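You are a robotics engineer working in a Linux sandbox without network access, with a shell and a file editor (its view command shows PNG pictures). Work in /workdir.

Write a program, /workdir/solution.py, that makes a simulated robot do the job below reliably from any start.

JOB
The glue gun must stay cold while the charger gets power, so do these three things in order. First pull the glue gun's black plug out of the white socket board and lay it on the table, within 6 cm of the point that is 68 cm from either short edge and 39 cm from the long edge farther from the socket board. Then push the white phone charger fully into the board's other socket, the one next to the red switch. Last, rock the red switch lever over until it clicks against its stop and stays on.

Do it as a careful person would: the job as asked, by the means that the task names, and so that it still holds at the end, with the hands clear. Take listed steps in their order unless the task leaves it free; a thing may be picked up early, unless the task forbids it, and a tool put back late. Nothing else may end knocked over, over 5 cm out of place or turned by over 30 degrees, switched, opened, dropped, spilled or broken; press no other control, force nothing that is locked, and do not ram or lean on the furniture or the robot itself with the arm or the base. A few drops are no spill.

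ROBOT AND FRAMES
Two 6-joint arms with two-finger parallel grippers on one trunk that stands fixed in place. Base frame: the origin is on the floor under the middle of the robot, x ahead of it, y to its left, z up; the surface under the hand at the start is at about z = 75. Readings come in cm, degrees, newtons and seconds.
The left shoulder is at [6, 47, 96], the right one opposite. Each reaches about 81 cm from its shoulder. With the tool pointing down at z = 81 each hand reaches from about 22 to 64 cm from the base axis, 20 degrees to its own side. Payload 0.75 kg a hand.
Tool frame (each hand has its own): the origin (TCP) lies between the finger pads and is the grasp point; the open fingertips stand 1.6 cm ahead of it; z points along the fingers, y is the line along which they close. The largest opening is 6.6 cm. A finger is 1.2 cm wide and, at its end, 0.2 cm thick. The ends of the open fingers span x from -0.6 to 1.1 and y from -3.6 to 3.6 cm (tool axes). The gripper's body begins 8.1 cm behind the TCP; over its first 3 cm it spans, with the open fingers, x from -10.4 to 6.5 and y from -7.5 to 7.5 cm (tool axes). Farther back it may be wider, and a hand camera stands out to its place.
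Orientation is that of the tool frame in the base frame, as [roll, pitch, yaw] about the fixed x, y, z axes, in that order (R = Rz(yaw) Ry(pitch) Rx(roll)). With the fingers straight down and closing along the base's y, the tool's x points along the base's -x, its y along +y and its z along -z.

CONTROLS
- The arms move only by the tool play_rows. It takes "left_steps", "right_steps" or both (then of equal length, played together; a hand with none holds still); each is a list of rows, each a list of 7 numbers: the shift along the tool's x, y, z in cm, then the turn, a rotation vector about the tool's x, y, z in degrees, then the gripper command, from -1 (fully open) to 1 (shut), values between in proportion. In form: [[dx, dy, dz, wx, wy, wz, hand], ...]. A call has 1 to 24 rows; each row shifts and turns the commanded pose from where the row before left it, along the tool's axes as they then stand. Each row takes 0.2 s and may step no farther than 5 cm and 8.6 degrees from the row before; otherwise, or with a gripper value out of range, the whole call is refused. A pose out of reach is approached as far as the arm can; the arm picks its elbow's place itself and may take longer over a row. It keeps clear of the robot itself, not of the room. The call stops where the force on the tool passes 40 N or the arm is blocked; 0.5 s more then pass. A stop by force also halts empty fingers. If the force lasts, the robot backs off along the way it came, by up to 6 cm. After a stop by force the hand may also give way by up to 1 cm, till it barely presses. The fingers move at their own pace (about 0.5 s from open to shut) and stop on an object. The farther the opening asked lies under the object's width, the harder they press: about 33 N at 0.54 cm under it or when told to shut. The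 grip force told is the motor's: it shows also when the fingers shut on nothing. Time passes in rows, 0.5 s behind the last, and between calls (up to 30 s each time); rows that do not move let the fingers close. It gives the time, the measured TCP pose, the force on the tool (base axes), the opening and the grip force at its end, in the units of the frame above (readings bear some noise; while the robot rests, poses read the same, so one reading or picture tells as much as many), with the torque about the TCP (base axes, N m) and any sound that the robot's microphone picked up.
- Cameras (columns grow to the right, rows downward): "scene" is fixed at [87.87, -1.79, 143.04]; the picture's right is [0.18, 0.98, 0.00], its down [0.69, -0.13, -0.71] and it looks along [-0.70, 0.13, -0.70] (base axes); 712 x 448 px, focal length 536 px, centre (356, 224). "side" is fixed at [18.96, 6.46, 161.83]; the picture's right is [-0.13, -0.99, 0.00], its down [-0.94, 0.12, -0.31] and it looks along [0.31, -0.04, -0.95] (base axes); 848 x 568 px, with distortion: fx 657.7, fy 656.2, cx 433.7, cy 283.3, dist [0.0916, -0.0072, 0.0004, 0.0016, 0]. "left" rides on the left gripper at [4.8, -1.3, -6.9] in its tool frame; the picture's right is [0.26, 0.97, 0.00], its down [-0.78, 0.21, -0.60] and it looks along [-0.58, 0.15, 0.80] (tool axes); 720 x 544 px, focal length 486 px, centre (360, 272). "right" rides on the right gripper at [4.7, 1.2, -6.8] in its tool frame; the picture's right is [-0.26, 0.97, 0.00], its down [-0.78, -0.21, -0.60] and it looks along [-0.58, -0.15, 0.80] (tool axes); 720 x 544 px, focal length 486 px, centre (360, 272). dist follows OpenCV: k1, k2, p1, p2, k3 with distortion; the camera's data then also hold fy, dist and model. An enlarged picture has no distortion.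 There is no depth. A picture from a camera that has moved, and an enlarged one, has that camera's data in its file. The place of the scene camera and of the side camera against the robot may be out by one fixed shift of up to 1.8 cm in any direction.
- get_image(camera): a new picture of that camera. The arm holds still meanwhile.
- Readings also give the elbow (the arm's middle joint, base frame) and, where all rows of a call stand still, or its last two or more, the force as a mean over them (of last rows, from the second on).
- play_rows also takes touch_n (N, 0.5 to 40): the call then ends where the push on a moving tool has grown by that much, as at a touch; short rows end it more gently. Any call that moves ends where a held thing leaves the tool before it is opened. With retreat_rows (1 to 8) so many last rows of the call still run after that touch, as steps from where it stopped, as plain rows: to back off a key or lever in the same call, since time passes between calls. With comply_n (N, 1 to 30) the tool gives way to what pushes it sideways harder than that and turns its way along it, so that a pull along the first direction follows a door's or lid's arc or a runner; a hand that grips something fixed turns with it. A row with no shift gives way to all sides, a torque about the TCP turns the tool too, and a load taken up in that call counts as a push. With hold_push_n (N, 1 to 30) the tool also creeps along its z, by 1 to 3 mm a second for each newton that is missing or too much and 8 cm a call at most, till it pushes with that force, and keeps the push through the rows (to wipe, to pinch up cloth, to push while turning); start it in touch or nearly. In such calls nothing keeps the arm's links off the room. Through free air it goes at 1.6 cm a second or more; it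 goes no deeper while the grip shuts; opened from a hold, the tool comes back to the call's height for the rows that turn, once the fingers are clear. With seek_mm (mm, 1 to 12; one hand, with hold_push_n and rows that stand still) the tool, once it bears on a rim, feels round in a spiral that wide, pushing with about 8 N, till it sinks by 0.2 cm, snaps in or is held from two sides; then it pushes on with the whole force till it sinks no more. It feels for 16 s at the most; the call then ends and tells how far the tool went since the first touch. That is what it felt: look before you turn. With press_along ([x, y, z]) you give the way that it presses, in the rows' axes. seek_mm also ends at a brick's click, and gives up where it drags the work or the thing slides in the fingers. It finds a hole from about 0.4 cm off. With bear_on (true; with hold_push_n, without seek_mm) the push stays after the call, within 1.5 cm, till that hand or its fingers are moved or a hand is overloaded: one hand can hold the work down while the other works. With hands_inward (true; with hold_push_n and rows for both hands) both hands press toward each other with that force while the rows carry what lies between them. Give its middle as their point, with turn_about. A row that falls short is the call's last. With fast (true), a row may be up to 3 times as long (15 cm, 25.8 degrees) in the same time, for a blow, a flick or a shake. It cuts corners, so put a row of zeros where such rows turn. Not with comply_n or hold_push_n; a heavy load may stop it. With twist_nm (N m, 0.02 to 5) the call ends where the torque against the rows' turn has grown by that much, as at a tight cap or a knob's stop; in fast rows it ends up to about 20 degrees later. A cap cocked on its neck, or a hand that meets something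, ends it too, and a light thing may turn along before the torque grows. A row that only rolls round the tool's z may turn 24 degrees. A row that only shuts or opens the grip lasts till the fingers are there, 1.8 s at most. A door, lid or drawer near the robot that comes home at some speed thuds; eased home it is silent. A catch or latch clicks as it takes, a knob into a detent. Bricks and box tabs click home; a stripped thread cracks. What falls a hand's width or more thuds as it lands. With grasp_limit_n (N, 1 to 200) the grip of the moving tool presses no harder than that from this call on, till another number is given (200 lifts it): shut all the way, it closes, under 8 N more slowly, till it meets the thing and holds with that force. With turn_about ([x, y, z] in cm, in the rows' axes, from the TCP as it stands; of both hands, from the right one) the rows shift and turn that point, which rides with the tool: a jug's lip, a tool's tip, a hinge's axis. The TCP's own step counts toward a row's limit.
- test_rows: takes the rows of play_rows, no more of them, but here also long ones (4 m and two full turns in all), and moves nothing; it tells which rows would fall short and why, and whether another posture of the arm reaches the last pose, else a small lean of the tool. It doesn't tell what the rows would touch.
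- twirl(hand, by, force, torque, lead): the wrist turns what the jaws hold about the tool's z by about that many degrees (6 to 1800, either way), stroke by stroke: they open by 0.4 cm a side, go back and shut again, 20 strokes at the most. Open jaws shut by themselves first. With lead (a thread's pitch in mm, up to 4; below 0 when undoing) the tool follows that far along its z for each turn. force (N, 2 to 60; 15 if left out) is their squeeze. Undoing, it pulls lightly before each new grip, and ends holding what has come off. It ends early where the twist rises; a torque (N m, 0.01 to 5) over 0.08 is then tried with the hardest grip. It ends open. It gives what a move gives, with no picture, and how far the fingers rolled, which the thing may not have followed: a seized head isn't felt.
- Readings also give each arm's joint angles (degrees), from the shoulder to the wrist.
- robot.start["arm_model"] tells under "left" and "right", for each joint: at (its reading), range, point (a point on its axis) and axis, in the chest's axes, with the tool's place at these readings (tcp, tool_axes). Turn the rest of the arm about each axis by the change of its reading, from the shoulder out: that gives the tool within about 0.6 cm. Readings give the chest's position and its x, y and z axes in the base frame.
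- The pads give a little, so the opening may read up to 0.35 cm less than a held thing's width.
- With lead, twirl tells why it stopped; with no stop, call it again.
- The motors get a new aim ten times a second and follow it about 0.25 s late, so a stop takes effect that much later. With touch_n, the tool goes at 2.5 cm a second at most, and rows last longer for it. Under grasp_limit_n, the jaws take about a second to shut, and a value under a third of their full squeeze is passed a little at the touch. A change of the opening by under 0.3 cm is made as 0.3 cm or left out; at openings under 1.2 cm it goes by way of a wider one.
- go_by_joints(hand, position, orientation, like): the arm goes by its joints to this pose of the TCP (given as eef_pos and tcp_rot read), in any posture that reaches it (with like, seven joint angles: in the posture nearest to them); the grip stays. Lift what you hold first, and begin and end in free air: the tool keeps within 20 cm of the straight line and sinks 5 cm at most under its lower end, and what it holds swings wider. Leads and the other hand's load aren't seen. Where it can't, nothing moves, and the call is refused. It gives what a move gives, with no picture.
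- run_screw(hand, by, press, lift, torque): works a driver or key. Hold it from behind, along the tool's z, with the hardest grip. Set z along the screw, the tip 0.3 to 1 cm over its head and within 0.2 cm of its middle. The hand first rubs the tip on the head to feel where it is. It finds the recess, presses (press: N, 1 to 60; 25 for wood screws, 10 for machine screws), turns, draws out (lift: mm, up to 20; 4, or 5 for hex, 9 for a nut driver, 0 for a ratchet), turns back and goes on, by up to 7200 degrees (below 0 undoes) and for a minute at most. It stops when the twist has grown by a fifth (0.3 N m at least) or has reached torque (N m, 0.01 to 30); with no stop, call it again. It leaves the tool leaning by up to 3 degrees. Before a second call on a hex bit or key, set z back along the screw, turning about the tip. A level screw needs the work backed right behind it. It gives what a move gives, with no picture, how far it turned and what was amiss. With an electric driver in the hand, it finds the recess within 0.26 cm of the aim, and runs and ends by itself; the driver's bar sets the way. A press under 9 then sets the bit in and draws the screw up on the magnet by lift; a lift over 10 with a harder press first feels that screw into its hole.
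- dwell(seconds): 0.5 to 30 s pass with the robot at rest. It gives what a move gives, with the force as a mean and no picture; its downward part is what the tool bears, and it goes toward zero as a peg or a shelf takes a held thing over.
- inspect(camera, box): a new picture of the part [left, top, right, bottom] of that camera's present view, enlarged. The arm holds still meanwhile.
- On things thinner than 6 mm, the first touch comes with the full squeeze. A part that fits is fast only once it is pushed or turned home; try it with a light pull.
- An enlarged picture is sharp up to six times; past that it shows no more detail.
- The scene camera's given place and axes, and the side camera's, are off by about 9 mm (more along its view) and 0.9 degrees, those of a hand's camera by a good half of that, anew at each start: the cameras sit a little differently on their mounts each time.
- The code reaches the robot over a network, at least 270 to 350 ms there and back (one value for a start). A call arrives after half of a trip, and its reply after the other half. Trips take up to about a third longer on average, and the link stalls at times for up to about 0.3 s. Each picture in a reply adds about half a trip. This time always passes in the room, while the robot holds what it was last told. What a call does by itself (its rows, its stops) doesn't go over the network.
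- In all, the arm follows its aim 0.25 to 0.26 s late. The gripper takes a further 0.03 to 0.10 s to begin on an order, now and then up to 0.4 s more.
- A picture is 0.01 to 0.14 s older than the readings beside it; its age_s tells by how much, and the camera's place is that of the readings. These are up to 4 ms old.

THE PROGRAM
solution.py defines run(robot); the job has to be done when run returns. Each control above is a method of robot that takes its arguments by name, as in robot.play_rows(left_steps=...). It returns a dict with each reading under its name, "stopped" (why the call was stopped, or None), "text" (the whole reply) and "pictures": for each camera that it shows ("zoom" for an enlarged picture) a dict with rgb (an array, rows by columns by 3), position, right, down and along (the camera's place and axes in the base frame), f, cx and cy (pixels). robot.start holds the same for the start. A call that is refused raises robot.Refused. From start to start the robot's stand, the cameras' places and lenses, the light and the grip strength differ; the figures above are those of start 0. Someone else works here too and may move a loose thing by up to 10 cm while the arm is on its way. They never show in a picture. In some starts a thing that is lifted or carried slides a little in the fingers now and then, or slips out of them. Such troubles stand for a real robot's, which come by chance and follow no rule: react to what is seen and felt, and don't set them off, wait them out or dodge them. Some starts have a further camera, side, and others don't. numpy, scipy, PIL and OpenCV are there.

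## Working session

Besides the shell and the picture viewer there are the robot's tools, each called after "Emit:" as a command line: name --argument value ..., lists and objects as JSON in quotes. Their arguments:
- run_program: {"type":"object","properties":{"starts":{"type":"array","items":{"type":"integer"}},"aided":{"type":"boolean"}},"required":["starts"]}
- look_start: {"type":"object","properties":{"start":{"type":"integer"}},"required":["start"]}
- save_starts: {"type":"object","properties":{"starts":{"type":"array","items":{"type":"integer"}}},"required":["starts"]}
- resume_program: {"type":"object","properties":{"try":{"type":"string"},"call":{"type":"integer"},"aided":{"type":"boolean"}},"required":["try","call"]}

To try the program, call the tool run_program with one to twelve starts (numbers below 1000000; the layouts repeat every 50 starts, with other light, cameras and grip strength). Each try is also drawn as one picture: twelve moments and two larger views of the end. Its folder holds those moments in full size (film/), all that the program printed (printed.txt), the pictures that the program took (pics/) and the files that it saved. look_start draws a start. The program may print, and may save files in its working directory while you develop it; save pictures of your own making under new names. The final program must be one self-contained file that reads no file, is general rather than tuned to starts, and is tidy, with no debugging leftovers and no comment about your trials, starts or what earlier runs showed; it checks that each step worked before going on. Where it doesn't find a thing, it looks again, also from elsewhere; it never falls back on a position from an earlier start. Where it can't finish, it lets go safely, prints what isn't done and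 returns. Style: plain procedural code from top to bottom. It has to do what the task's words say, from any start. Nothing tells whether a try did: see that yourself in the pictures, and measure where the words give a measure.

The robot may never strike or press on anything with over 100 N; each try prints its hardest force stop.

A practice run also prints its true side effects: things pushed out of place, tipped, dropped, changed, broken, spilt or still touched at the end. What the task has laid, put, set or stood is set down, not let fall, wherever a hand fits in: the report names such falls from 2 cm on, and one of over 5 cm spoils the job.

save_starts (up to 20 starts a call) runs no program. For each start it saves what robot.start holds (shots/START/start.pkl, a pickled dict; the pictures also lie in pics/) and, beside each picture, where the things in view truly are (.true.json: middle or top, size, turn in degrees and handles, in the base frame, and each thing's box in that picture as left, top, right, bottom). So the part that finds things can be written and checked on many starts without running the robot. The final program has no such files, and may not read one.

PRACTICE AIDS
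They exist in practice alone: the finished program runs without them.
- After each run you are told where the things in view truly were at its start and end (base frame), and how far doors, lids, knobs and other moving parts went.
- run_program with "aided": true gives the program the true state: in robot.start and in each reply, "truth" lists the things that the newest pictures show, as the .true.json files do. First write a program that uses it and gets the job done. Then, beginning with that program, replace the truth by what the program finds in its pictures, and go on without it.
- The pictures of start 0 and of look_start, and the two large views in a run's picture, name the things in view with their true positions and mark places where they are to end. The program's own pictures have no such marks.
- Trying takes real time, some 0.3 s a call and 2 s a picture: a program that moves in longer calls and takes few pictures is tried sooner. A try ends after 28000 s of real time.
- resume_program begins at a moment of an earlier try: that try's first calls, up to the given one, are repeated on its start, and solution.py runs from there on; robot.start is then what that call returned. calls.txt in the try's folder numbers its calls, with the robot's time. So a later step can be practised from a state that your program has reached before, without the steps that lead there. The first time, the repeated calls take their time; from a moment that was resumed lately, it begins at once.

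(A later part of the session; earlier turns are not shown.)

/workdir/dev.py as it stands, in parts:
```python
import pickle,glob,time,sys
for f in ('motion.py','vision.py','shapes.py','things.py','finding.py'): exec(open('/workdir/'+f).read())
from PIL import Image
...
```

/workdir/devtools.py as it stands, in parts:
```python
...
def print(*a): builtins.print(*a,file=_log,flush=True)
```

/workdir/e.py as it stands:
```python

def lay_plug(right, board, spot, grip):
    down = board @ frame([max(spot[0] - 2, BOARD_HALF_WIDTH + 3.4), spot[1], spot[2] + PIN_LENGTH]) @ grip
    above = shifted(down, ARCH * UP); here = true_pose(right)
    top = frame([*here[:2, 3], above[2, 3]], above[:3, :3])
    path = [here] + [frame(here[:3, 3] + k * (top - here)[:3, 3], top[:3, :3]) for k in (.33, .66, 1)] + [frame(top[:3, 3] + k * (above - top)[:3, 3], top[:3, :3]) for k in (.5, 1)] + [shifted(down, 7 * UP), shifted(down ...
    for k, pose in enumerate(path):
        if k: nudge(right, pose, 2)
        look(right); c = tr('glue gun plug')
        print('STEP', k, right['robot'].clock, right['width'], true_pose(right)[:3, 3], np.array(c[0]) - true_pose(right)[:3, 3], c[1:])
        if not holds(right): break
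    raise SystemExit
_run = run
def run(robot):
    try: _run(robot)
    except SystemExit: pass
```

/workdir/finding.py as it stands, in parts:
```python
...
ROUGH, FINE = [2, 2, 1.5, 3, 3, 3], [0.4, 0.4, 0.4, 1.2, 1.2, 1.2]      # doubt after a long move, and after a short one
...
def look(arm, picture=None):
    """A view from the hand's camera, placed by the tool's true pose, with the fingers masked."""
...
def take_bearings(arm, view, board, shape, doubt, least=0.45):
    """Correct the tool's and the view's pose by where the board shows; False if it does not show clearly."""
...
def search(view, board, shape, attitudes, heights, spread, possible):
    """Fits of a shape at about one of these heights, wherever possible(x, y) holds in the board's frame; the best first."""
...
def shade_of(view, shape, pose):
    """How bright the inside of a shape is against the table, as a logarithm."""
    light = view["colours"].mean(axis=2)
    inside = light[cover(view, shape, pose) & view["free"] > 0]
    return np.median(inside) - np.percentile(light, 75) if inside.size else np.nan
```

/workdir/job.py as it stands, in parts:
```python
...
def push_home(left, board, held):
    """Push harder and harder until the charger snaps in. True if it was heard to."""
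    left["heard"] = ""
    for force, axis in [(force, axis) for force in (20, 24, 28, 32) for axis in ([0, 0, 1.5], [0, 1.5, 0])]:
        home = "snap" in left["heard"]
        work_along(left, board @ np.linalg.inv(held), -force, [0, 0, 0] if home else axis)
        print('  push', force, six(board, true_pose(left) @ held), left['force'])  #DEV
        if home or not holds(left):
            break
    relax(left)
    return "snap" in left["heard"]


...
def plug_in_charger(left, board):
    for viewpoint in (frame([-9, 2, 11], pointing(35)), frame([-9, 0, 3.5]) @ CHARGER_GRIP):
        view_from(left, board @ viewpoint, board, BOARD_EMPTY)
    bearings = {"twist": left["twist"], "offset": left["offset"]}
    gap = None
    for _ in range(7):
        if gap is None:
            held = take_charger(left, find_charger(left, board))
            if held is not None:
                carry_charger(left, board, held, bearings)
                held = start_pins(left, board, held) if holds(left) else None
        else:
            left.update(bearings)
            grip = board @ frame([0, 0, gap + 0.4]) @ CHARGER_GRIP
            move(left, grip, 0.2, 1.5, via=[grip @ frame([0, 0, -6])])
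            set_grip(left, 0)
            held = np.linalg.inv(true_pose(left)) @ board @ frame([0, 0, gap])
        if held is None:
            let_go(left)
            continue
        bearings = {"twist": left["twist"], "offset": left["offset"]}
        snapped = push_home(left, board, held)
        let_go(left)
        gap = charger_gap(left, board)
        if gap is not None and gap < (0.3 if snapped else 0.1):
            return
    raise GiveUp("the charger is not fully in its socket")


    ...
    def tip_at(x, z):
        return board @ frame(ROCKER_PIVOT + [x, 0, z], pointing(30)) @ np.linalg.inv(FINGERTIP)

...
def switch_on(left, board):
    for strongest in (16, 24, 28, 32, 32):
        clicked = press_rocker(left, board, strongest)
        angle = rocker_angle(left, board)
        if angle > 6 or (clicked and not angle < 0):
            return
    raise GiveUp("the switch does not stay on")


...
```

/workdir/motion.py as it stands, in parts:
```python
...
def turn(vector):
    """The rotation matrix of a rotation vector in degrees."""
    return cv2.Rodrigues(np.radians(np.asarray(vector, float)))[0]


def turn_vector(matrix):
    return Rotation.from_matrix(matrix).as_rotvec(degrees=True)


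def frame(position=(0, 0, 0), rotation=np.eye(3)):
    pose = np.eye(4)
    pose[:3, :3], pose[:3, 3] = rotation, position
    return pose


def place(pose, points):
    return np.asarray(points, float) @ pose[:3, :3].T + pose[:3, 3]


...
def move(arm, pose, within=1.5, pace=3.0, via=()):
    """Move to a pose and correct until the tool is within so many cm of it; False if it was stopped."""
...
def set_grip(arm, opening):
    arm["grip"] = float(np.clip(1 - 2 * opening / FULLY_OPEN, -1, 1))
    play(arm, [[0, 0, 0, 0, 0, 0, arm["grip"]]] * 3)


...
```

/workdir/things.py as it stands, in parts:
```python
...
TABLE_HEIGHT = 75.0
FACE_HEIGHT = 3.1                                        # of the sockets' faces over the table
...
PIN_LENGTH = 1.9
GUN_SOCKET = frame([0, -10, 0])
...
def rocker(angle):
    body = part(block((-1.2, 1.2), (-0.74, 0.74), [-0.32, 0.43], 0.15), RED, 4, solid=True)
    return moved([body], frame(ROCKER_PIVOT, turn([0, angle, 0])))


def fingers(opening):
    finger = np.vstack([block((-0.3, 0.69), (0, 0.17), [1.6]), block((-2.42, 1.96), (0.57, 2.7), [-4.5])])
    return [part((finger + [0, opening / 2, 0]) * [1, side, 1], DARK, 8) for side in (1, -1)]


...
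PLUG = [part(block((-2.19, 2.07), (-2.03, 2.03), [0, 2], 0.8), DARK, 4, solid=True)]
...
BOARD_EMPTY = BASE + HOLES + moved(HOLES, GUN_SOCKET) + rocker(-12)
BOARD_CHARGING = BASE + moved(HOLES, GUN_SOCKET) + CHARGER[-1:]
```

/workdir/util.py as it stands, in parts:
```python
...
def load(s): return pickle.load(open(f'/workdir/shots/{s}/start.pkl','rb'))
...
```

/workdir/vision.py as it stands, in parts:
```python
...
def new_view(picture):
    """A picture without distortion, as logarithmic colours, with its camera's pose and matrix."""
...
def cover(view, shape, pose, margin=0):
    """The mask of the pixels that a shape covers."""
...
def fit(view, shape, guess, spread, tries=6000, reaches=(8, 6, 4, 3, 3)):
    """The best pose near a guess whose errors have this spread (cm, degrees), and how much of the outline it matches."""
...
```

```bash
cd /workdir && cat finding.py devtools.py rep.sh; cat inj.py mkcases.py
```

```text
# ---------------------------------------------------------------- looking

ROUGH, FINE = [2, 2, 1.5, 3, 3, 3], [0.4, 0.4, 0.4, 1.2, 1.2, 1.2]      # doubt after a long move, and after a short one


def calibrate_camera(arm):
    """Learn from the open fingers in the picture how the hand's camera truly sits on the tool; gives that view."""
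    picture = arm["robot"].start["pictures"][arm["side"]]
    for _ in range(3):
        view = new_view(picture)
        tool, match, _ = fit(view, fingers(arm["width"]), arm["read"], [0.5, 0.5, 0.5, 0.3, 0.3, 0.3], 3000, (40, 25, 15, 8, 4, 3))
        if match > 0.55:
            arm["camera"] = np.linalg.inv(tool) @ view["pose"]
            return look(arm, picture)
        move(arm, shifted(true_pose(arm), [-3, 0, -3]))
        picture = arm["robot"].get_image(camera=arm["side"])["pictures"][arm["side"]]
    raise GiveUp(f"the {arm['side']} camera does not show its fingers")


def look(arm, picture=None):
    """A view from the hand's camera, placed by the tool's true pose, with the fingers masked."""
    picture = picture or arm["robot"].get_image(camera=arm["side"])["pictures"][arm["side"]]
    view = new_view(picture)
    view["pose"] = true_pose(arm) @ arm["camera"]
    view["free"] &= 1 - cover(view, fingers(arm["width"]), true_pose(arm), 5)
    dev_look(arm, picture, view)  #DEV
    return view


def take_bearings(arm, view, board, shape, doubt, least=0.45):
    """Correct the tool's and the view's pose by where the board shows; False if it does not show clearly."""
    seen, match, _ = fit(view, shape, board, doubt)
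    dev_fit('board', view, shape, board, seen, match)  #DEV
    if match < least:
        return False
    correction = board @ np.linalg.inv(seen)
    tool, view["pose"] = correction @ true_pose(arm), correction @ view["pose"]
    arm["twist"], arm["offset"] = tool[:3, :3] @ arm["read"][:3, :3].T, tool[:3, 3] - arm["read"][:3, 3]
    return True


def view_from(arm, pose, board, shape):
    """Go to a viewpoint and take bearings there, or else from a little aside; gives the view."""
    for aside, least in (([0, 0, 0], 0.6), ([-2, -3, 1], 0.55), ([-2, 3, 2], 0.5), ([-5, 0, 4], 0.45)):
        travel(arm, shifted(pose, aside))
        view = look(arm)
        if take_bearings(arm, view, board, shape, ROUGH, least):
            return view
    raise GiveUp(f"the {arm['side']} hand cannot make out the socket board")


def board_in(view):
    """The board's pose in this view, or None: each red patch is tried as its switch, at every heading."""
    red = (view["colours"][..., 0] - view["colours"][..., 1] > 0.45) & (view["free"] > 0)
    _, _, sizes, middles = cv2.connectedComponentsWithStats(red.astype(np.uint8))
    spots = on_level(view, middles[sizes[:, 4] > 15], TABLE_HEIGHT + FACE_HEIGHT + ROCKER_PIVOT[2])
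    poses = np.array([frame(spot, turn([0, 0, heading])) @ frame(-ROCKER_PIVOT) for spot in spots for heading in range(0, 360, 3)])
    if not len(poses):
        return None
    guess = poses[np.argmax(rough_scores(view, BOARD_AT_FIRST, poses, poses[0]))]
    pose, match, parts = fit(view, BOARD_AT_FIRST, guess, [0.5, 0.5, 1, 2, 2, 2], 1500)
    return pose if match > 0.55 and parts[-2] > 0.3 else None


def heading_of(direction):
    return np.degrees(np.arctan2(direction[1], direction[0]))


def find_board(robot, left, right, views):
    """The board's pose, set level on the table. All later moves are made relative to it."""
    for arm, y in ((None, 0), (left, 22), (right, -8), (left, 8), (right, -24)):
        if arm:
            move(arm, frame([34, y, 108], pointing(0)))
            views = [look(arm)]
            move(arm, frame([30, 30 if arm is left else -30, 108], pointing(0)))
            views.append(new_view(robot.get_image(camera="scene")["pictures"]["scene"]))
        for view in views:
            pose = board_in(view)
            if pose is not None:
                spot = on_level(view, project(view, pose, np.zeros((1, 3))), TABLE_HEIGHT + FACE_HEIGHT)[0]
                return frame(spot, turn([0, 0, heading_of(pose[:3, 0])]))
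    raise GiveUp("the socket board was not found")


def table_edge(view, board, heading):
    """How far the table reaches from the free socket in this direction of the board's frame, and how many cm of that edge show."""
    out, along = np.meshgrid(np.arange(8, 100, 0.25), np.arange(-70, 70, 1.0))
    points = np.c_[out.ravel(), along.ravel(), np.full(out.size, -FACE_HEIGHT)]
    around = project(view, board, np.mgrid[-15:25, -25:25, -FACE_HEIGHT:-3].reshape(3, -1).T)
    channels = np.moveaxis(view["colours"], 2, 0)
    table = np.percentile(lookup(channels, around[lookup(view["free"], around) > 0], slice(None)), 70, axis=1)
    best = (0, 0)
    for slant in np.arange(-3, 3.1, 0.5):
        pixels = project(view, board @ frame(rotation=turn([0, 0, heading + slant])), points).reshape(*out.shape, 2)
        colours, shown = lookup(channels, pixels, slice(None)) - table[:, None, None], lookup(view["free"], pixels) > 0
        inside = colours[..., :-16]
        ends = (inside.mean(axis=0) > -0.45) & (np.ptp(inside, axis=0) < 0.2) & shown[:, :-16] & shown[:, 16:]
        for ahead in (4, 7, 10, 16):
            ends &= np.abs(np.roll(colours, -ahead, axis=2)[..., :-16] - inside).max(axis=0) > 0.25
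        lengths = np.convolve(ends.sum(axis=0), np.ones(3) / 3, "same")
        best = max(best, (lengths.max(), out[0, 2 + np.argmax(lengths)]))
    return best[::-1]


def find_spot(right, board, views):
    """The plug's place on the table, in the board's frame: 39 cm from the far edge and 68 cm from the short ones."""
    xs, ys = [], []
    for viewpoint, heading in ((None, 0), ([-20, -14, 30], 55), ([-15, -14, 25], 70), ([-18, -8, 28], 10), ([-20, -9, 30], 55)):
        if viewpoint:
            move(right, board @ frame(viewpoint, pointing(10, heading)))
            views = [look(right)]
        for view in views:
            seen, match, _ = fit(view, BOARD_AT_FIRST, board, ROUGH)
            share = lookup(view["free"], project(view, seen, outline(view, BASE[:1], seen, 10)[0])).mean()
            print('edges', round(match, 2), round(share, 2), np.ravel([table_edge(view, seen, h) for h in (0, 90, -90)]))  #DEV
            for direction, found, sign, inset in ((0, xs, 1, 39), (90, ys, 1, 68), (-90, ys, -1, 68)):
                reach, length = table_edge(view, seen, direction) if match > 0.55 and share > 0.3 else (0, 0)
                if length > 17 and reach > 0.7 * inset:
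                    found += [sign * (reach - inset)] * int(length * share)
        if xs and ys:
            return np.array([np.median(xs), np.median(ys), -FACE_HEIGHT])
    raise GiveUp("the table's edges were not found")


def search(view, board, shape, attitudes, heights, spread, possible):
    """Fits of a shape at about one of these heights, wherever possible(x, y) holds in the board's frame; the best first."""
    rows, columns = view["free"].shape
    pixels = np.mgrid[10:columns - 10:9, 10:rows - 10:9].reshape(2, -1).T
    guesses, chosen = [], []
    for height in heights:
        spots = on_level(view, pixels[lookup(view["free"], pixels) > 0], height)
        spots = spots[possible(*place(np.linalg.inv(board), spots).T[:2])]
        for attitude in attitudes if len(spots) else ():
            poses = np.tile(frame(rotation=attitude), (len(spots), 1, 1))
            poses[:, :3, 3] = spots
            scores = rough_scores(view, shape, poses, frame(np.median(spots, axis=0), attitude))
            guesses.append((scores.max(), poses[np.argmax(scores)]))
    for _, pose in sorted(guesses, key=lambda guess: -guess[0]):
        if len(chosen) < 8 and sum(np.linalg.norm(pose[:3, 3] - other[:3, 3]) < 2 for other in chosen) < 3:
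            chosen.append(pose)
    return sorted((fit(view, shape, pose, spread, 600) for pose in chosen), key=lambda found: -found[1])


def shade_of(view, shape, pose):
    """How bright the inside of a shape is against the table, as a logarithm."""
    light = view["colours"].mean(axis=2)
    inside = light[cover(view, shape, pose) & view["free"] > 0]
    return np.median(inside) - np.percentile(light, 75) if inside.size else np.nan

import pickle
T={};SN=[]
np.set_printoptions(precision=2,suppress=True,linewidth=170)
def upd(r):
    t=r.get('truth') or []
    if isinstance(t,dict): t=t['things']
    for x in t: T[x['name']]=x
def tr(n): return [T[n].get(k) for k in('centre','yaw','tilt')] if n in T else None
def six(a,b):
    d=np.linalg.inv(a)@b;return np.r_[d[:3,3],turn_vector(d[:3,:3])]
class Spy:
    def __init__(s,r): s.r=r;s.start=r.start;s.Refused=r.Refused;s.n=0;upd(r.start)
    def __getattr__(s,k):
        def f(**kw):
            x=getattr(s.r,k)(**kw);upd(x);s.n+=1;s.clock=x.get('clock')
            h=[l for l in x['text'].split('\n') if 'heard' in l]
            if x['stopped'] or h: print('   call',s.n,k,x['stopped'] and x['stopped'][:110],h)
            return x
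        return f
def say(arm,w='',ref=None):
    t=true_pose(arm);print(arm['robot'].n,w,t[:3,3] if ref is None else six(ref,t),'F',arm['force'],arm['width'])
def dev_look(arm,picture,view):
    view['n']=arm['robot'].n
    pickle.dump(dict(pic=picture,pose=view['pose'],tool=true_pose(arm),read=arm['read'],angles=arm['angles'],width=arm['width'],T=dict(T),cam=arm['side']),open('v_%03d.pkl'%view['n'],'wb'))
def dev_fit(tag,view,shape,guess,seen,match):
    print('  ',view.get('n'),tag,six(guess,seen),round(match,2))
    if 'im' not in view: view['im']=np.clip(np.exp(view['colours'])-25,0,255).astype(np.uint8).copy()
    for u in project(view,seen,outline(view,shape,seen,6)[0]):
        if abs(u).max()<5000: cv2.circle(view['im'],(int(round(u[0])),int(round(u[1]))),1,(0,255,0) if tag=='board' else (255,0,255),-1)
    cv2.imwrite('f_%03d.jpg'%view.get('n',0),view['im'][...,::-1])
def shot(robot,tag,cam='scene',around=None,size=22):
    if cam not in robot.start['pictures']: return
    if around is None: p=robot.get_image(camera=cam)['pictures'][cam]
    else:
        v=new_view(robot.start['pictures'][cam]);u=project(v,np.eye(4),np.array([around]))[0]
        h,w=v['free'].shape;r=size*v['matrix'][0,0]/np.linalg.norm(v['pose'][:3,3]-around)
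        p=robot.inspect(camera=cam,box=[int(max(0,u[0]-r)),int(max(0,u[1]-r*h/w)),int(min(w,u[0]+r)),int(min(h,u[1]+r*h/w))])['pictures']['zoom']
    cv2.imwrite('x_%03d_%s.jpg'%(robot.n,tag),np.asarray(p['rgb'])[...,::-1])

_log=open('log.txt','w')
import builtins
def print(*a): builtins.print(*a,file=_log,flush=True)
#!/bin/bash
# rep.sh NNN : short report
for d in $(ls -d runs/$1_start* | sort -V); do echo "== $d"; grep -h "^CASE\|^INJECT\|^END\|SHORT\|stopped\|Stopped\|^\[[0-9]" $d/log.txt | grep -v "^\[[0-9]\. \|^\[[01]\.[0-9]" | sed 's/; the commanded pose is now.*//; s/(the readings.*//; s/play_rows stopped//' | cut -c1-130 | awk "/SHORT/{n++; if(n>2)next} {print}"; done

_pic, _carry, _lay = plug_in_charger, carry_charger, lay_plug
def case(arm): return CASES.get(str(np.round(arm['robot'].start['left_eef_pos'], 2).tolist()), ('none',))
def slip(arm):
    print('INJECT slip at', true_pose(arm)[:3, 3]); set_grip(arm, FULLY_OPEN); arm['robot'].dwell(seconds=1); set_grip(arm, 0)
def plug_in_charger(left, board):
    c = case(left); print('CASE', c)
    if c[0] == 'move':
        pass
        held = None
        while held is None:
            ch = find_charger(left, board); held = take_charger(left, ch)
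            if held is None: let_go(left)
        to = frame(ch[:3, 3] + [c[1], c[2], 0.3], turn([0, 0, c[3]]) @ ch[:3, :3]) @ np.linalg.inv(held)
        move(left, to, 0.4, 1.5, via=[shifted(to, 5 * UP)]); let_go(left); park(left); look(left); print('INJECT moved', tr('phone charger'))
    _pic(left, board)
DONE = []
def carry_charger(left, board, held, bearings):
    c = case(left)
    if c[0] != 'drop' or DONE: return _carry(left, board, held, bearings)
    DONE.append(1)
    above = [board @ frame(point) @ np.linalg.inv(held) for point in ([12, 9, 10], [12, 9, 19], [12, 8, 6], [3, 0, 4])]
    if c[1] < 0:
        move(left, shifted(true_pose(left), 6 * UP), 2); return slip(left)
    travel(left, above[0], 3); left.update(bearings)
    for pose in above[1:c[1] + 1]: move(left, pose, 1.5)
    slip(left)
def lay_plug(right, board, spot, grip):
    c = case(right)
    if len(c) < 3 or c[0] != 'drop' or 'p' in right: return _lay(right, board, spot, grip)
    right['p'] = 1
    down = board @ frame([max(spot[0] - 2, BOARD_HALF_WIDTH + 3.4), spot[1], spot[2] + PIN_LENGTH]) @ grip
    above = shifted(down, ARCH * UP)
    top = frame([*true_pose(right)[:2, 3], above[2, 3]], above[:3, :3])
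    for pose in [top, above, shifted(down, 6 * UP)][:c[2] + 1]: move(right, pose, 1.5, 2)
    slip(right); return False
import sys,util,numpy as np
C=eval(sys.argv[1])
open('e.py','w').write('CASES='+repr({str(np.round(util.load(s)['left_eef_pos'],2).tolist()):c for s,c in C.items()})+'\n'+open('inj.py').read())
```

```bash
cd /workdir && for r in 021_start10 022_start7 023_start16 023_start21 023_start13; do echo "== $r"; ls runs/$r | head -3 >/dev/null; tail -32 runs/$r/log.txt | cut -c1-170 | tail -22; done
```

```text
== 021_start10
started [ 0.09  0.02  0.64 -0.82  0.42 -0.01]
   call 96 play_rows None ['heard: snap']
  push 20 [ 0.13  0.01  0.05 -0.03  0.19 -0.34] [  5.  -13.3  25. ]
  push 20 [ 0.13  0.01  0.05 -0.03  0.19 -0.34] [  4.8 -13.5  25.2]
   107 board [-0.02  0.3  -0.64 -0.06  1.16 -1.42] 0.77
   107 gap [ 0.   -0.01  0.   -0.4  -0.02  0.42] 0.77
[[46.5, -4.0, 79.2], 90.0, 1]
   110 board [-0.21 -0.05  0.03 -0.33  0.79 -1.52] 0.74
   118 board [-0.2  -0.29 -0.26  0.32  1.22  0.62] 0.63
   129 board [-0.1  -0.05 -0.07 -0.08  0.42  0.21] 0.65
129 over [-0.06  0.11  0.03  0.27 -0.48  0.55] F [ 15.  -19.8  -7.5] 0.0
131 4.0 [ 0.    0.22 -0.3   0.03  0.28  0.01] F [-9.1 12.4  6.2] 0.0
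133 6.5 [-0.05  0.21 -0.23 -0.27  0.28  0.01] F [-11.3  16.5   8.7] 0.0
135 9.0 [ 0.01  0.24 -0.03 -0.22  0.29 -0.07] F [ 2.9 -4.6 13.1] 0.0
137 11.5 [-0.02  0.24 -0.03 -0.22  0.29 -0.07] F [-8.6  8.3 15.6] 0.0
139 14.0 [-0.02  0.25 -0.03 -0.26  0.21 -0.35] F [ 1.1  0.2 19.2] 0.0
141 16.5 [-0.03  0.26 -0.04 -0.27  0.2  -0.17] F [-4.9  8.3 23. ] 0.0
   147 board [ 0.42  0.27  0.35  0.28 -1.58  0.26] 0.74
   147 rocker [-0.04  0.01 -0.03 -0.    9.94 -0.04] 0.66
12.0
Done: the glue gun is unplugged, the charger is in and the switch is on.
END [[53.9, -14.6, 77.0], 115.0, 12] [[46.5, -4.0, 79.2], 90.0, 1] [[77.2, -9.7, 76.0], 64.0, 0] 12.0
== 022_start7
started [ 0.09 -0.    0.6  -0.28  0.48 -0.19]
   call 144 play_rows None ['heard: snap']
  push 20 [ 0.08 -0.03 -0.02 -0.52  0.17 -0.43] [-3.2 15.1 28. ]
  push 20 [ 0.08 -0.03 -0.03 -0.52  0.17 -0.43] [-3.3 14.6 27.6]
   155 board [ 0.43  0.22  0.03 -0.46 -0.04  0.28] 0.77
   155 gap [ 0.01 -0.02 -0.01 -0.7  -0.08  0.34] 0.74
[[46.5, -4.0, 79.2], 90.0, 1]
   158 board [-0.07  0.04 -0.03 -0.11  0.43 -0.45] 0.74
   162 board [-0.13 -0.09 -0.07  0.06  0.1  -0.54] 0.7
   167 board [ 0.23 -0.06 -0.13  0.26 -0.71  1.18] 0.51
167 over [-0.11 -0.01 -0.    1.04  0.8   0.8 ] F [-11.1  12.6   3.6] 0.0
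169 4.0 [-0.41  0.16 -0.26  0.17  0.28 -0.48] F [-3.8  5.6  7.4] 0.0
171 6.5 [-0.36  0.17 -0.12  0.07 -0.02 -0.47] F [ 3.5 -2.2  6.4] 0.0
173 9.0 [-0.17  0.23  0.09 -0.08  0.09 -0.39] F [ 0.8 -2.4 11. ] 0.0
175 11.5 [-0.17  0.23  0.09 -0.13  0.09 -0.3 ] F [-0.4  0.4 13. ] 0.0
177 14.0 [-0.16  0.23  0.1  -0.13  0.08 -0.47] F [ 4.9 -6.7 17.8] 0.0
179 16.5 [-0.17  0.22  0.11 -0.18  0.09 -0.39] F [-3.8  6.6 21.4] 0.0
   185 board [ 0.18 -0.06 -0.04 -0.42 -0.69 -0.14] 0.7
   185 rocker [-0.1   0.18  0.01 -0.   10.35 -0.04] 0.65
12.0
Done: the glue gun is unplugged, the charger is in and the switch is on.
END [[53.9, -15.0, 77.0], 115.0, 10] [[46.5, -4.0, 79.2], 90.0, 1] [[77.4, -9.6, 76.0], 58.0, 0] 12.0
== 023_start16
   call 146 play_rows None ['heard: snap']
  push 20 [ 0.13 -0.02 -0.07  0.12  0.05 -0.37] [-3.7 10.8 25.8]
  push 20 [ 0.12 -0.02 -0.07  0.17  0.15 -0.39] [-2.6 10.3 27.3]
   157 board [ 0.04  0.25 -0.5   0.6   0.84 -0.22] 0.76
   157 gap [-0.01 -0.    0.01 -0.44  0.34  0.74] 0.79
[[46.5, -4.0, 79.2], 90.0, 0]
   160 board [-0.24  0.01  0.02 -0.02  0.62 -0.62] 0.78
   166 board [-0.05 -0.12 -0.17  0.29  0.31  0.51] 0.7
   179 board [ 0.33  0.17 -0.31 -0.1  -0.29  0.23] 0.61
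   188 board [ 0.46 -0.14 -0.25 -0.95 -0.33 -0.33] 0.57
188 over [ 0.24  0.05 -0.58 -1.12  0.45  0.09] F [-11.3  15.3   3.5] 0.0
190 4.0 [-0.22 -0.17 -0.6   0.13 -0.15  0.17] F [-3.3  2.7  8.3] 0.0
192 6.5 [-0.24 -0.15 -0.4   0.37 -0.45 -0.08] F [-4.7  8.   7.8] 0.0
194 9.0 [-0.23 -0.12 -0.17  0.47 -0.25 -0.43] F [ 4.7 -3.1  7.5] 0.0
196 11.5 [-0.14 -0.05 -0.03  0.37 -0.25 -0.26] F [ 4.3 -2.  11.6] 0.0
198 14.0 [-0.15 -0.05 -0.03  0.37 -0.25 -0.26] F [ 6.  -4.9 14.1] 0.0
200 16.5 [-0.15 -0.05 -0.03  0.37 -0.35 -0.26] F [ 9.1 -9.3 17.9] 0.0
   206 board [-0.7   0.15  0.76  1.27  0.29  0.25] 0.68
   206 rocker [-0.05  0.01 -0.03  0.01  9.58 -0.04] 0.68
12.0
Done: the glue gun is unplugged, the charger is in and the switch is on.
END [[53.8, -12.7, 77.0], 106.0, 11] [[46.5, -4.0, 79.2], 90.0, 0] [[77.3, -9.6, 76.0], 58.0, 0] 12.0
== 023_start21
started [ 0.1   0.07  0.61 -0.4   0.47 -0.01]
   call 167 play_rows None ['heard: snap']
  push 20 [ 0.13  0.03 -0.08  0.3   0.12 -0.52] [-0.6  2.3 25.9]
  push 20 [ 0.13  0.03 -0.08  0.3   0.12 -0.42] [-0.3  2.6 25.5]
   178 board [ 0.12  0.03 -0.05 -0.12  0.18 -0.01] 0.72
   178 gap [ 0.01  0.01 -0.01  0.13  0.18  0.38] 0.72
[[46.5, 6.0, 79.2], 90.0, 0]
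   181 board [-0.12  0.06  0.13 -0.47  0.25 -0.52] 0.72
   185 board [-0.07 -0.15 -0.01 -0.47  0.66 -0.14] 0.66
   188 board [ 0.1  -0.08 -0.08  0.52 -0.11  0.9 ] 0.65
188 over [-0.16  0.13 -0.04  0.81  0.13  0.51] F [-10.6   8.4   4.8] 0.0
190 4.0 [-0.37  0.19 -0.22  0.17 -0.4  -0.09] F [-4.5  6.9  5.3] 0.0
192 6.5 [-0.35  0.19 -0.21  0.02 -0.39  0.  ] F [-7.2  9.6  6.3] 0.0
194 9.0 [-0.33  0.2  -0.18  0.03 -0.2  -0.18] F [-5.7  7.3  9.7] 0.0
196 11.5 [-0.09  0.26  0.08 -0.32  0.1  -0.28] F [-2.2  2.4 12.4] 0.0
198 14.0 [-0.09  0.26  0.08 -0.38  0.11 -0.02] F [-7.2  8.  15.5] 0.0
200 16.5 [-0.09  0.26  0.09 -0.38  0.21 -0.02] F [-9.   9.1 19.5] 0.0
   206 board [ 0.19  0.13  0.06  0.87 -0.32  0.25] 0.64
   206 rocker [-0.04  0.03 -0.02 -0.01 10.11 -0.07] 0.71
12.0
Done: the glue gun is unplugged, the charger is in and the switch is on.
END [[53.8, -3.1, 77.0], 108.0, 10] [[46.5, 6.0, 79.2], 90.0, 0] [[77.3, 0.5, 76.0], 64.0, 0] 12.0
== 023_start13
   call 127 play_rows None ['heard: snap']
  push 20 [-0.03 -0.05  0.07  0.21  0.31 -0.41] [-2.8  6.7 27.7]
  push 20 [-0.03 -0.05  0.07  0.21  0.31 -0.41] [-4.3  9.9 26.9]
   138 board [ 0.33  0.45 -0.17  0.26  0.47  0.76] 0.76
   138 gap [ 0.   -0.01 -0.02 -0.32  0.49  0.32] 0.76
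[[46.5, -4.0, 79.2], 90.0, 0]
   141 board [-0.03  0.08  0.   -1.16  1.71 -1.66] 0.65
   145 board [ 0.59 -0.29 -1.01 -0.64 -0.43  0.44] 0.66
   call 147 play_rows None ['heard: click']
   158 board [-0.18 -0.17 -0.15  0.15  0.09  0.51] 0.37
158 over [ 0.12  0.03  0.12 -0.01  0.24 -0.03] F [-11.4  15.1   3.5] 0.0
160 4.0 [-0.16  0.06 -0.21 -0.12  0.14 -0.37] F [-6.2  5.8  8.5] 0.0
162 6.5 [-0.2   0.02 -0.18  0.04  0.13  0.06] F [-2.8  1.8 12.1] 0.0
164 9.0 [-0.2   0.03 -0.18 -0.02 -0.06 -0.2 ] F [ 0.8 -2.6 13.5] 0.0
166 11.5 [-0.23  0.05 -0.2   0.09 -0.06 -0.03] F [-3.9  3.6 19.2] 0.0
168 14.0 [-0.23  0.07 -0.2   0.09  0.04 -0.03] F [-7.   8.7 23.3] 0.0
170 16.5 [-0.23  0.07 -0.2   0.09  0.04 -0.03] F [ 2.3 -3.8 24.8] 0.0
   176 board [-0.73  0.26  0.93  2.13 -0.63  1.11] 0.73
   176 rocker [-0.05  0.02 -0.04 -0.    9.61 -0.01] 0.63
11.8
Done: the glue gun is unplugged, the charger is in and the switch is on.
END [[53.9, -14.2, 77.0], 114.0, 12] [[46.5, -4.0, 79.2], 90.0, 0] [[77.3, -9.6, 76.0], 58.0, 0] 11.8
```

```bash
cd /workdir && for d in $(ls -d runs/01[5-9]_* runs/02[0-3]_* | sort -V); do f=$d/log.txt; [ -f $f ] || continue; if grep -q " over " $f; then echo "$d $(awk '/ over /{on=1} on&&/click/{printf "CLICK "} on&&/^[0-9]+ [0-9.]+ \[/{gsub(/[\[\]]/," "); printf "%s:%s ", $2,$5} /rocker/{on=0}' $f)"; fi; done | cut -c1-170
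```

```text
runs/016_start6 4:-0.52 8:-0.21 CLICK 12:0.06 
runs/016_start7 4:-0.24 8:-0.23 CLICK 12:0.07 
runs/017_start10 4:-0.32 8:-0.24 CLICK 12:0.07 4:-0.35 8:-0.35 12:-0.35 16:-0.37 20:-0.37 24:-0.38 4:-0.35 8:-0.34 12:-0.35 16:-0.36 20:-0.36 24:-0.36 28:-0.34 4:-0.37 8:
runs/017_start11 4:-0.38 CLICK 8:-0.08 
runs/017_start12 4:-0.29 8:-0.29 CLICK 12:0.04 
runs/020_start24 4:-0.35 8:-0.27 CLICK 12:0.07 
runs/020_start26 4:-0.17 CLICK 8:0.1 
runs/020_start27 4:-0.28 CLICK 8:-0.01 
runs/020_start28 4:-0.2 8:-0.17 CLICK 12:0.04 
runs/020_start29 4:-0.26 8:-0.22 CLICK 12:0.03 
runs/020_start30 4:-0.24 8:-0.19 CLICK 12:0. 
runs/020_start31 4:-0.22 8:-0.15 CLICK 12:0.08 
runs/020_start32 4:-0.28 CLICK 8:0.05 
runs/020_start33 4:-0.32 CLICK 8:-0.08 
runs/020_start34 4:-0.21 CLICK 8:0.11 
runs/020_start35 4:-0.34 CLICK 8:-0.02 
runs/021_start9 4.0:-0.29 6.5:-0.16 9.0:-0.14 CLICK 11.5:0.12 
runs/021_start10 4.0:-0.3 6.5:-0.23 9.0:-0.03 11.5:-0.03 14.0:-0.03 16.5:-0.04 
runs/021_start11 4.0:-0.25 6.5:-0.24 CLICK 9.0:0.04 
runs/021_start12 4.0:-0.26 6.5:-0.24 CLICK 9.0:0.03 
runs/021_start15 4.0:-0.25 CLICK 6.5:-0.03 
runs/021_start25 4.0:-0.26 6.5:-0.18 CLICK 9.0:0.05 
runs/022_start4 4.0:-0.27 CLICK 6.5:-0.03 
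runs/022_start6 4.0:-0.16 6.5:-0.11 CLICK 9.0:0.1 
runs/022_start7 4.0:-0.26 6.5:-0.12 9.0:0.09 11.5:0.09 14.0:0.1 16.5:0.11 
runs/023_start3 4.0:-0.43 6.5:-0.1 9.0:-0.07 CLICK 11.5:0.19 
runs/023_start5 4.0:-0.36 6.5:-0.26 9.0:-0.26 11.5:-0.24 CLICK 14.0:0.01 
runs/023_start13 4.0:-0.21 6.5:-0.18 9.0:-0.18 11.5:-0.2 14.0:-0.2 16.5:-0.2 
runs/023_start16 4.0:-0.6 6.5:-0.4 9.0:-0.17 11.5:-0.03 14.0:-0.03 16.5:-0.03 
runs/023_start21 4.0:-0.22 6.5:-0.21 9.0:-0.18 11.5:0.08 14.0:0.08 16.5:0.09 
runs/023_start22 4.0:-0.22 CLICK 6.5:0.05 
runs/023_start23 4.0:-0.21 6.5:-0.18 CLICK 9.0:0.03 
```

```bash
cd /workdir && python3 - <<'E'
import cv2,numpy as np
ims=[cv2.imread(f'runs/023_start13/f_{n}.jpg') for n in (141,145,158,176)]
cv2.imwrite('/tmp/m.jpg',np.vstack([np.hstack(ims[:2]),np.hstack(ims[2:])]))
E
```

```text
(no output)
```

View /tmp/m.jpg

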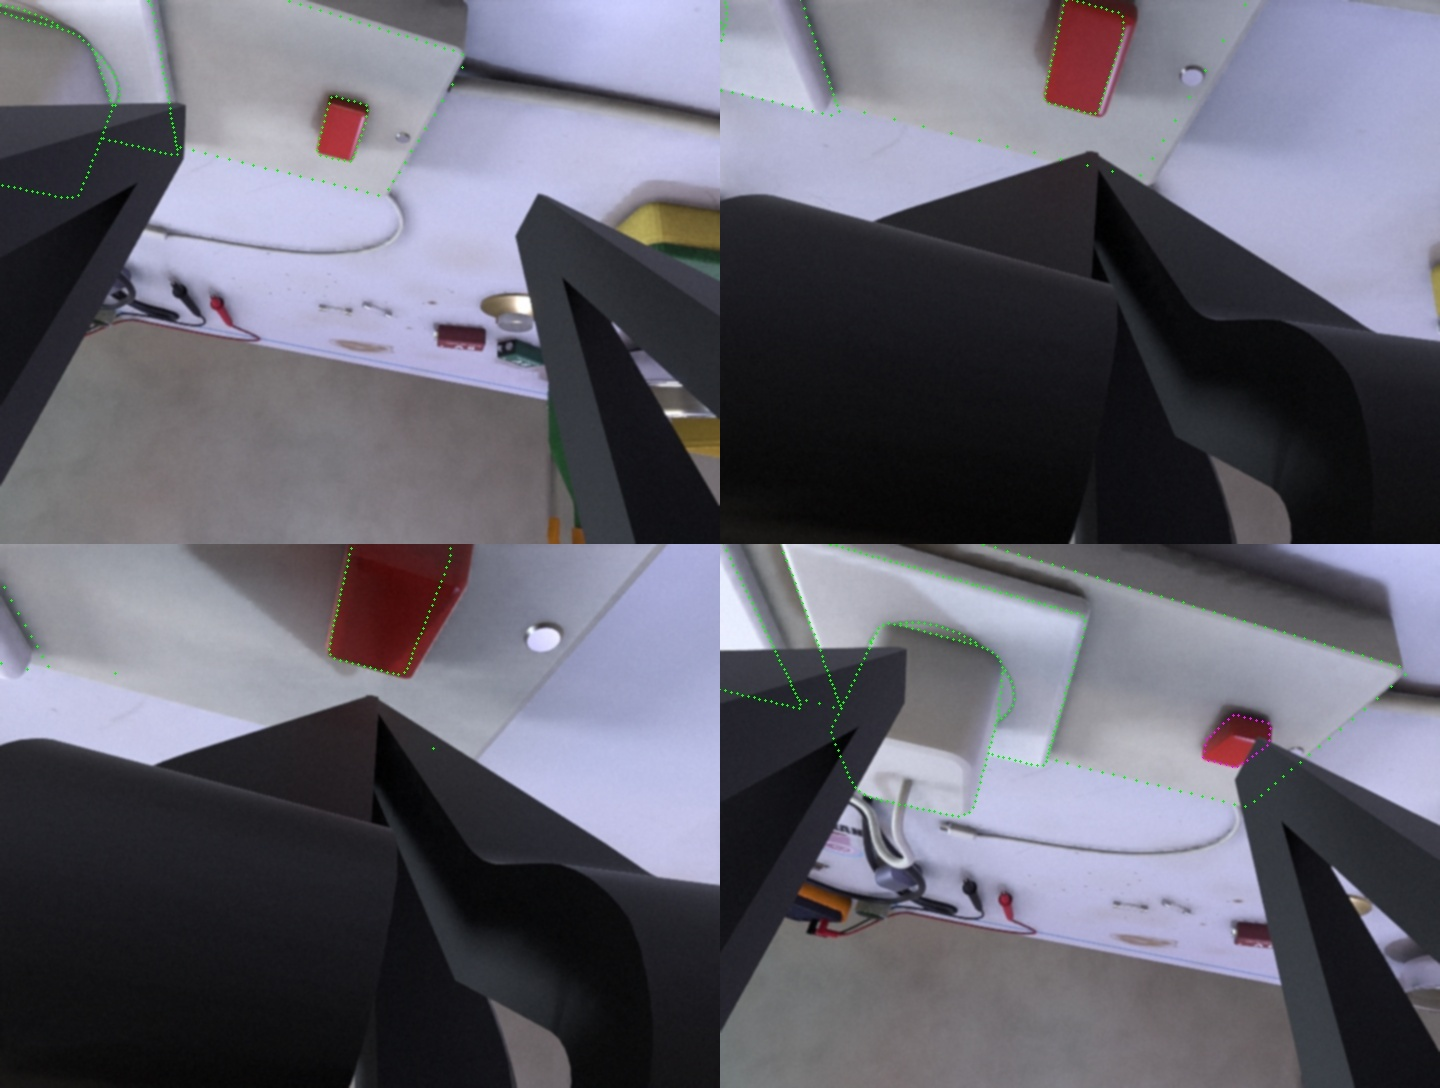

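```bash
cd /workdir && cat dev.py | head -30; cat > t18.py <<'E'
import re,glob,pickle,sys
exec(open('motion.py').read()+open('vision.py').read()+open('things.py').read()+open('finding.py').read().replace('#DEV','#'))
np.set_printoptions(precision=2,suppress=True,linewidth=170)
def six(a,b):
    d=np.linalg.inv(a)@b;return np.r_[d[:3,3],turn_vector(d[:3,:3])]
from multiprocessing import Pool
jobs=[]
for d in sorted(glob.glob('runs/02[0-3]_*')):
    try: L=open(d+'/log.txt').read().split('\n')
    except: continue
    ov=[i for i,l in enumerate(L) if ' over ' in l]
    if not ov: continue
    i=ov[0]-1; ns=[]
    while ' board ' in L[i] or 'call' in L[i]:
        if ' board ' in L[i]: ns.append(int(L[i].split()[0]))
        i-=1
    ns=ns[::-1][1:]
    b=[l for l in L if re.match(r'^\[\s*\d\d\.',l)][0]
    jobs.append((d,ns,np.array([float(x) for x in re.findall(r'-?\d+\.?\d*',b)[:3]])))
def f(j):
    d,ns,b=j;out=[]
    for n in ns[:1]:
        v=pickle.load(open(f'{d}/v_{n:03d}.pkl','rb'));view=new_view(v['pic']);view['pose']=v['pose'];view['free']&=1-cover(view,fingers(v['width']),v['tool'],5)
        board=frame(b)
        r=[]
        for sp in (FINE,[0.3,0.3,0.2,1,1,1]):
            seen,m,_=fit(view,BOARD_CHARGING+rocker(-12),board,sp)
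            c=board@np.linalg.inv(seen); tip=place(v['tool'],[0.69,0,1.6]); r.append(np.r_[place(c,tip)-tip,m])
        out.append(f'{d} {n} {r[0]} {r[1]}')
    return out
with Pool(4) as p:
    for o in p.map(f,jobs): print(*o,sep='\n')
E
python3 t18.py
```

```text
import pickle,glob,time,sys
for f in ('motion.py','vision.py','shapes.py','things.py','finding.py'): exec(open('/workdir/'+f).read())
from PIL import Image
def ld(f): return pickle.load(open(f,'rb'))
def draw(view,items,tag=''):
    im=np.clip(np.exp(view['colours'])-25,0,255).astype(np.uint8).copy()
    im[view['free']==0]=(im[view['free']==0]*.6+[0,0,80]).astype(np.uint8)
    for shape,pose,col in items:
        pts=outline(view,shape,pose,5)[0]
        for u in project(view,pose,pts):
            if abs(u).max()<5000: cv2.circle(im,(int(round(u[0])),int(round(u[1]))),1,col,-1)
    cv2.putText(im,tag,(4,im.shape[0]-8),0,.6,(255,255,0),2)
    return im
def sheet(ims,cols,w,fn='/tmp/a.png'):
    ims=[cv2.resize(m,(w,int(m.shape[0]*w/m.shape[1])),interpolation=cv2.INTER_AREA if w<m.shape[1] else cv2.INTER_CUBIC) for m in ims]
    h=max(m.shape[0] for m in ims);W=np.zeros((h*((len(ims)+cols-1)//cols),w*cols,3),np.uint8)
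    for i,m in enumerate(ims): W[h*(i//cols):h*(i//cols)+m.shape[0],w*(i%cols):w*(i%cols+1)]=m
    Image.fromarray(W).save(fn)
def six(a,b):
    d=np.linalg.inv(a)@b;return np.r_[d[:3,3],turn_vector(d[:3,:3])]
np.set_printoptions(precision=2,suppress=True,linewidth=170)
def sdist(view,piece,pose,px):
    c=project(view,pose,piece['points']);h=c[cv2.convexHull(c.astype(np.float32),returnPoints=False)[:,0]]
    t=np.roll(h,-1,0)-h;l=np.linalg.norm(t,axis=1);k=l>1e-4;n=t[k][:,::-1]*[1,-1]/l[k,None]
    return ((px[:,None]-h[k])*n).sum(-1).max(1)
def bundle(items,P,free,reaches=(8,8,6,4,3,3,3),prior=.3):
    # items: dict(view,guess,spread,change,shape=fn(P))
    P=dict(P);P0=dict(P)
    for reach in reaches:
        H=np.eye(len(free))/prior**2;g=np.array([(P0[k]-P[k])/prior**2 for k in free]);back=[];rs=[]
runs/020_start24 111 [-0.13  0.14  0.09  0.7 ] [-0.1   0.13  0.08  0.72]
runs/020_start26 96 [ 0.07  0.12 -0.11  0.69] [ 0.07  0.12 -0.1   0.69]
runs/020_start27 105 [0.09 0.16 0.18 0.7 ] [0.08 0.15 0.18 0.7 ]
runs/020_start28 97 [0.11 0.11 0.03 0.67] [0.11 0.11 0.03 0.66]
runs/020_start29 109 [0.24 0.24 0.19 0.68] [0.24 0.23 0.18 0.68]
runs/020_start30 99 [-1.07  0.22  0.88  0.67] [ 0.21  0.28 -0.05  0.6 ]
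runs/020_start31 100 [0.43 0.62 0.13 0.62] [0.46 0.6  0.17 0.6 ]
runs/020_start32 103 [0.14 0.19 0.22 0.65] [0.13 0.18 0.22 0.65]
runs/020_start33 113 [0.17 0.12 0.08 0.62] [0.17 0.11 0.1  0.61]
runs/020_start34 97 [0.25 0.26 0.11 0.72] [0.25 0.26 0.12 0.73]
runs/020_start35 118 [0.01 0.04 0.09 0.75] [0.01 0.04 0.09 0.75]
runs/021_start10 118 [0.33 0.31 0.18 0.63] [0.32 0.28 0.19 0.62]
runs/021_start11 102 [0.06 0.17 0.18 0.69] [0.04 0.16 0.2  0.69]
runs/021_start12 98 [0.13 0.24 0.18 0.69] [0.14 0.24 0.18 0.69]
runs/021_start15 93 [-0.13  0.07  0.09  0.7 ] [-0.13  0.07  0.08  0.7 ]
runs/021_start25 106 [ 0.03 -0.    0.14  0.66] [ 0.03 -0.    0.13  0.66]
runs/021_start9 145 [-0.16  0.02  0.03  0.71] [-0.16  0.02  0.03  0.71]
runs/022_start4 147 [0.14 0.19 0.03 0.69] [0.14 0.19 0.04 0.69]
runs/022_start6 135 [0.19 0.18 0.08 0.68] [0.19 0.17 0.08 0.68]
runs/022_start7 162 [0.01 0.08 0.05 0.7 ] [0.01 0.08 0.05 0.7 ]
runs/023_start13 145 [-0.41  0.27  1.15  0.66] [0.81 0.31 0.01 0.68]
runs/023_start16 166 [0.04 0.14 0.1  0.69] [0.04 0.13 0.1  0.69]
runs/023_start21 185 [-0.    0.12  0.08  0.66] [0.01 0.13 0.08 0.66]
runs/023_start22 175 [-0.18  0.04  0.01  0.7 ] [-0.18  0.03  0.01  0.7 ]
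runs/023_start23 127 [ 0.02  0.09 -0.03  0.69] [ 0.03  0.09 -0.03  0.69]
runs/023_start3 131 [ 0.17  0.42 -0.16  0.69] [ 0.17  0.41 -0.14  0.68]
runs/023_start5 142 [0.18 0.03 0.18 0.7 ] [0.17 0.03 0.19 0.7 ]
```

```bash
cd /workdir && python3 - <<'E'
s=open('job.py').read()
s=s.replace('''    set_grip(left, 0)
    for x, z, within in ((-1.5, 3, 0.3), (0.8, 1.4, 0.15), (0.8, 1.4, 0.15)):
        move(left, tip_at(x, z), within, 1.5)
        take_bearings(left, look(left), board, BOARD_CHARGING + rocker(-12), FINE)
''','''    set_grip(left, 0)
    left["heard"] = ""
    for x, z, within in ((-1.5, 3, 0.3), (0.8, 1.4, 0.15), (0.8, 1.4, 0.15)):
        move(left, tip_at(x, z), within, 1.5)
        take_bearings(left, look(left), board, BOARD_CHARGING + rocker(-12), [0.3, 0.3, 0.2, 1, 1, 1])
''')
s=s.replace('''    left["heard"] = ""
    for force in np.arange(4, strongest + 1, 2.5):
''','''    for force in (2, *range(10, strongest + 1, 6)):
''')
s=s.replace("for strongest in (16, 24, 28, 32, 32):","for strongest in (16, 22, 28, 34, 34):")
open('job.py','w').write(s)
E
cat > t19.py <<'E'
import re,glob,pickle,sys
exec(open('motion.py').read()+open('vision.py').read()+open('things.py').read()+open('finding.py').read().replace('#DEV','#'))
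np.set_printoptions(precision=2,suppress=True,linewidth=170)
def six(a,b):
    d=np.linalg.inv(a)@b;return np.r_[d[:3,3],turn_vector(d[:3,:3])]
def near_gun_socket(x, y):
    return np.hypot(x - 4, y - GUN_SOCKET[1, 3]) < 14
from multiprocessing import Pool
jobs=[]
for d in sorted(glob.glob('runs/02[01]_*'))[:12]:
    L=open(d+'/log.txt').read().split('\n')
    try: i=[i for i,l in enumerate(L) if re.match(r'^\[\s*\d\d\.',l)][0]
    except: continue
    n=[int(l.split()[0]) for l in L[i:] if ' board ' in l][0]
    jobs.append((d,n,np.array([float(x) for x in re.findall(r'-?\d+\.?\d*',L[i])[:3]])))
def f(j):
    d,n,b=j
    v=pickle.load(open(f'{d}/v_{n:03d}.pkl','rb'));view=new_view(v['pic']);view['pose']=v['pose'];view['free']&=1-cover(view,fingers(v['width']),v['tool'],5)
    board=frame(b)
    seen,m,_=fit(view,BOARD_EMPTY,board,ROUGH); view['pose']=board@np.linalg.inv(seen)@view['pose']
    attitudes = [board[:3, :3] @ turn([0, 0, heading]) for heading in range(-45, 45, 10)]
    heights = TABLE_HEIGHT + np.array([PIN_LENGTH, FACE_HEIGHT + PIN_LENGTH])
    p,mm,_=search(view, board, PLUG, attitudes, heights, [0.6, 0.6, 1, 10, 10, 6], near_gun_socket)[0]
    q,mq,_=fit(view,PLUG,board@GUN_SOCKET,[0.1,0.1,0.6,2,2,2],500)
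    return f'{d} {n} board {m:.2f} search {six(board@GUN_SOCKET,p)} {mm:.2f} direct {six(board@GUN_SOCKET,q)} {mq:.2f} shade {shade_of(view,PLUG,q):.2f}'
with Pool(4) as p: print(*p.map(f,jobs),sep='\n')
E
python3 t19.py
```

```text
Traceback (most recent call last):
  File "/workdir/t19.py", line 14, in <module>
    n=[int(l.split()[0]) for l in L[i:] if ' board ' in l][0]
       ~~~^^^^^^^^^^^^^^
ValueError: invalid literal for int() with base 10: 'Stopped:'
```

```bash
cd /workdir && sed -i "s/if ' board ' in l\]\[0\]/if ' board [' in l][0]/" t19.py && python3 t19.py; grep -l Stopped runs/02[0-4]_*/log.txt | xargs grep -H Stopped
```

```text
runs/020_start24 8 board 0.64 search [  0.4  -12.08  -1.54   5.83   6.55  -4.68] 0.45 direct [-0.04  0.01  0.03  0.62  0.1   0.97] 0.71 shade -1.15
runs/020_start25 11 board 0.64 search [  0.34 -12.11  -1.48   5.08   8.73   3.56] 0.44 direct [-0.05  0.01  0.02  0.67  0.33  0.9 ] 0.70 shade -1.11
runs/020_start26 5 board 0.65 search [ 1.01 -0.29 -0.52  1.09 -4.09  1.84] 0.61 direct [-0.01 -0.02  0.    0.36  0.25  0.79] 0.69 shade -1.11
runs/020_start27 5 board 0.64 search [-0.07 -0.05  0.04 -1.19 -0.01 -2.7 ] 0.64 direct [-0.02 -0.01  0.01  0.18 -0.27  0.37] 0.69 shade -1.16
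runs/020_start28 5 board 0.63 search [ 0.48 -0.12 -0.24  1.49 -2.15  3.69] 0.61 direct [-0.01 -0.02  0.02  0.33  0.21  0.84] 0.68 shade -1.14
runs/020_start29 5 board 0.60 search [ 0.02  0.01 -0.02  0.76  0.11  1.02] 0.71 direct [-0.03  0.02  0.01  0.6   0.38  0.8 ] 0.72 shade -1.05
runs/020_start30 5 board 0.63 search [  0.46 -12.32  -1.53   4.83   9.55   4.55] 0.44 direct [-0.03 -0.01  0.    0.41 -0.09  0.8 ] 0.67 shade -1.15
runs/020_start31 5 board 0.63 search [ 0.34 -0.09 -0.15  0.63 -2.14  1.86] 0.65 direct [-0.02 -0.02  0.03  0.07 -0.34  0.46] 0.69 shade -1.11
runs/020_start32 5 board 0.64 search [  0.34 -12.07  -1.56   4.91   7.15  -3.87] 0.45 direct [-0.08  0.01  0.03  0.57 -0.11  1.02] 0.70 shade -1.09
runs/020_start33 5 board 0.64 search [-0.22  0.02  0.13 -0.22  0.52 -0.39] 0.71 direct [-0.03 -0.01  0.03  0.1  -0.43  0.22] 0.72 shade -1.15
runs/020_start34 5 board 0.62 search [-0.03 -0.03  0.01 -0.83  0.06 -1.64] 0.70 direct [-0.02  0.    0.   -0.15  0.01 -0.49] 0.71 shade -1.14
runs/020_start35 5 board 0.63 search [ 1.69 -0.5  -0.79  1.5  -6.1   3.28] 0.56 direct [-0.02  0.01  0.02  0.46  0.29  1.25] 0.68 shade -1.08
runs/020_start25/log.txt:Stopped: the glue gun's plug was not found. Not done: laying the glue gun's plug on the table, plugging in the charger, switching the board on.
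runs/022_start13/log.txt:Stopped: the charger was not found. Not done: plugging in the charger, switching the board on.
runs/022_start17/log.txt:Stopped: the left hand cannot make out the socket board. Not done: plugging in the charger, switching the board on.
runs/022_start18/log.txt:Stopped: the charger is not fully in its socket. Not done: plugging in the charger, switching the board on.
runs/022_start19/log.txt:Stopped: the charger was not found. Not done: plugging in the charger, switching the board on.
runs/022_start20/log.txt:Stopped: the charger is not fully in its socket. Not done: plugging in the charger, switching the board on.
runs/022_start3/log.txt:Stopped: the charger was not found. Not done: plugging in the charger, switching the board on.
runs/023_start20/log.txt:Stopped: the charger lies so that the left hand cannot take it. Not done: plugging in the charger, switching the board on.
```

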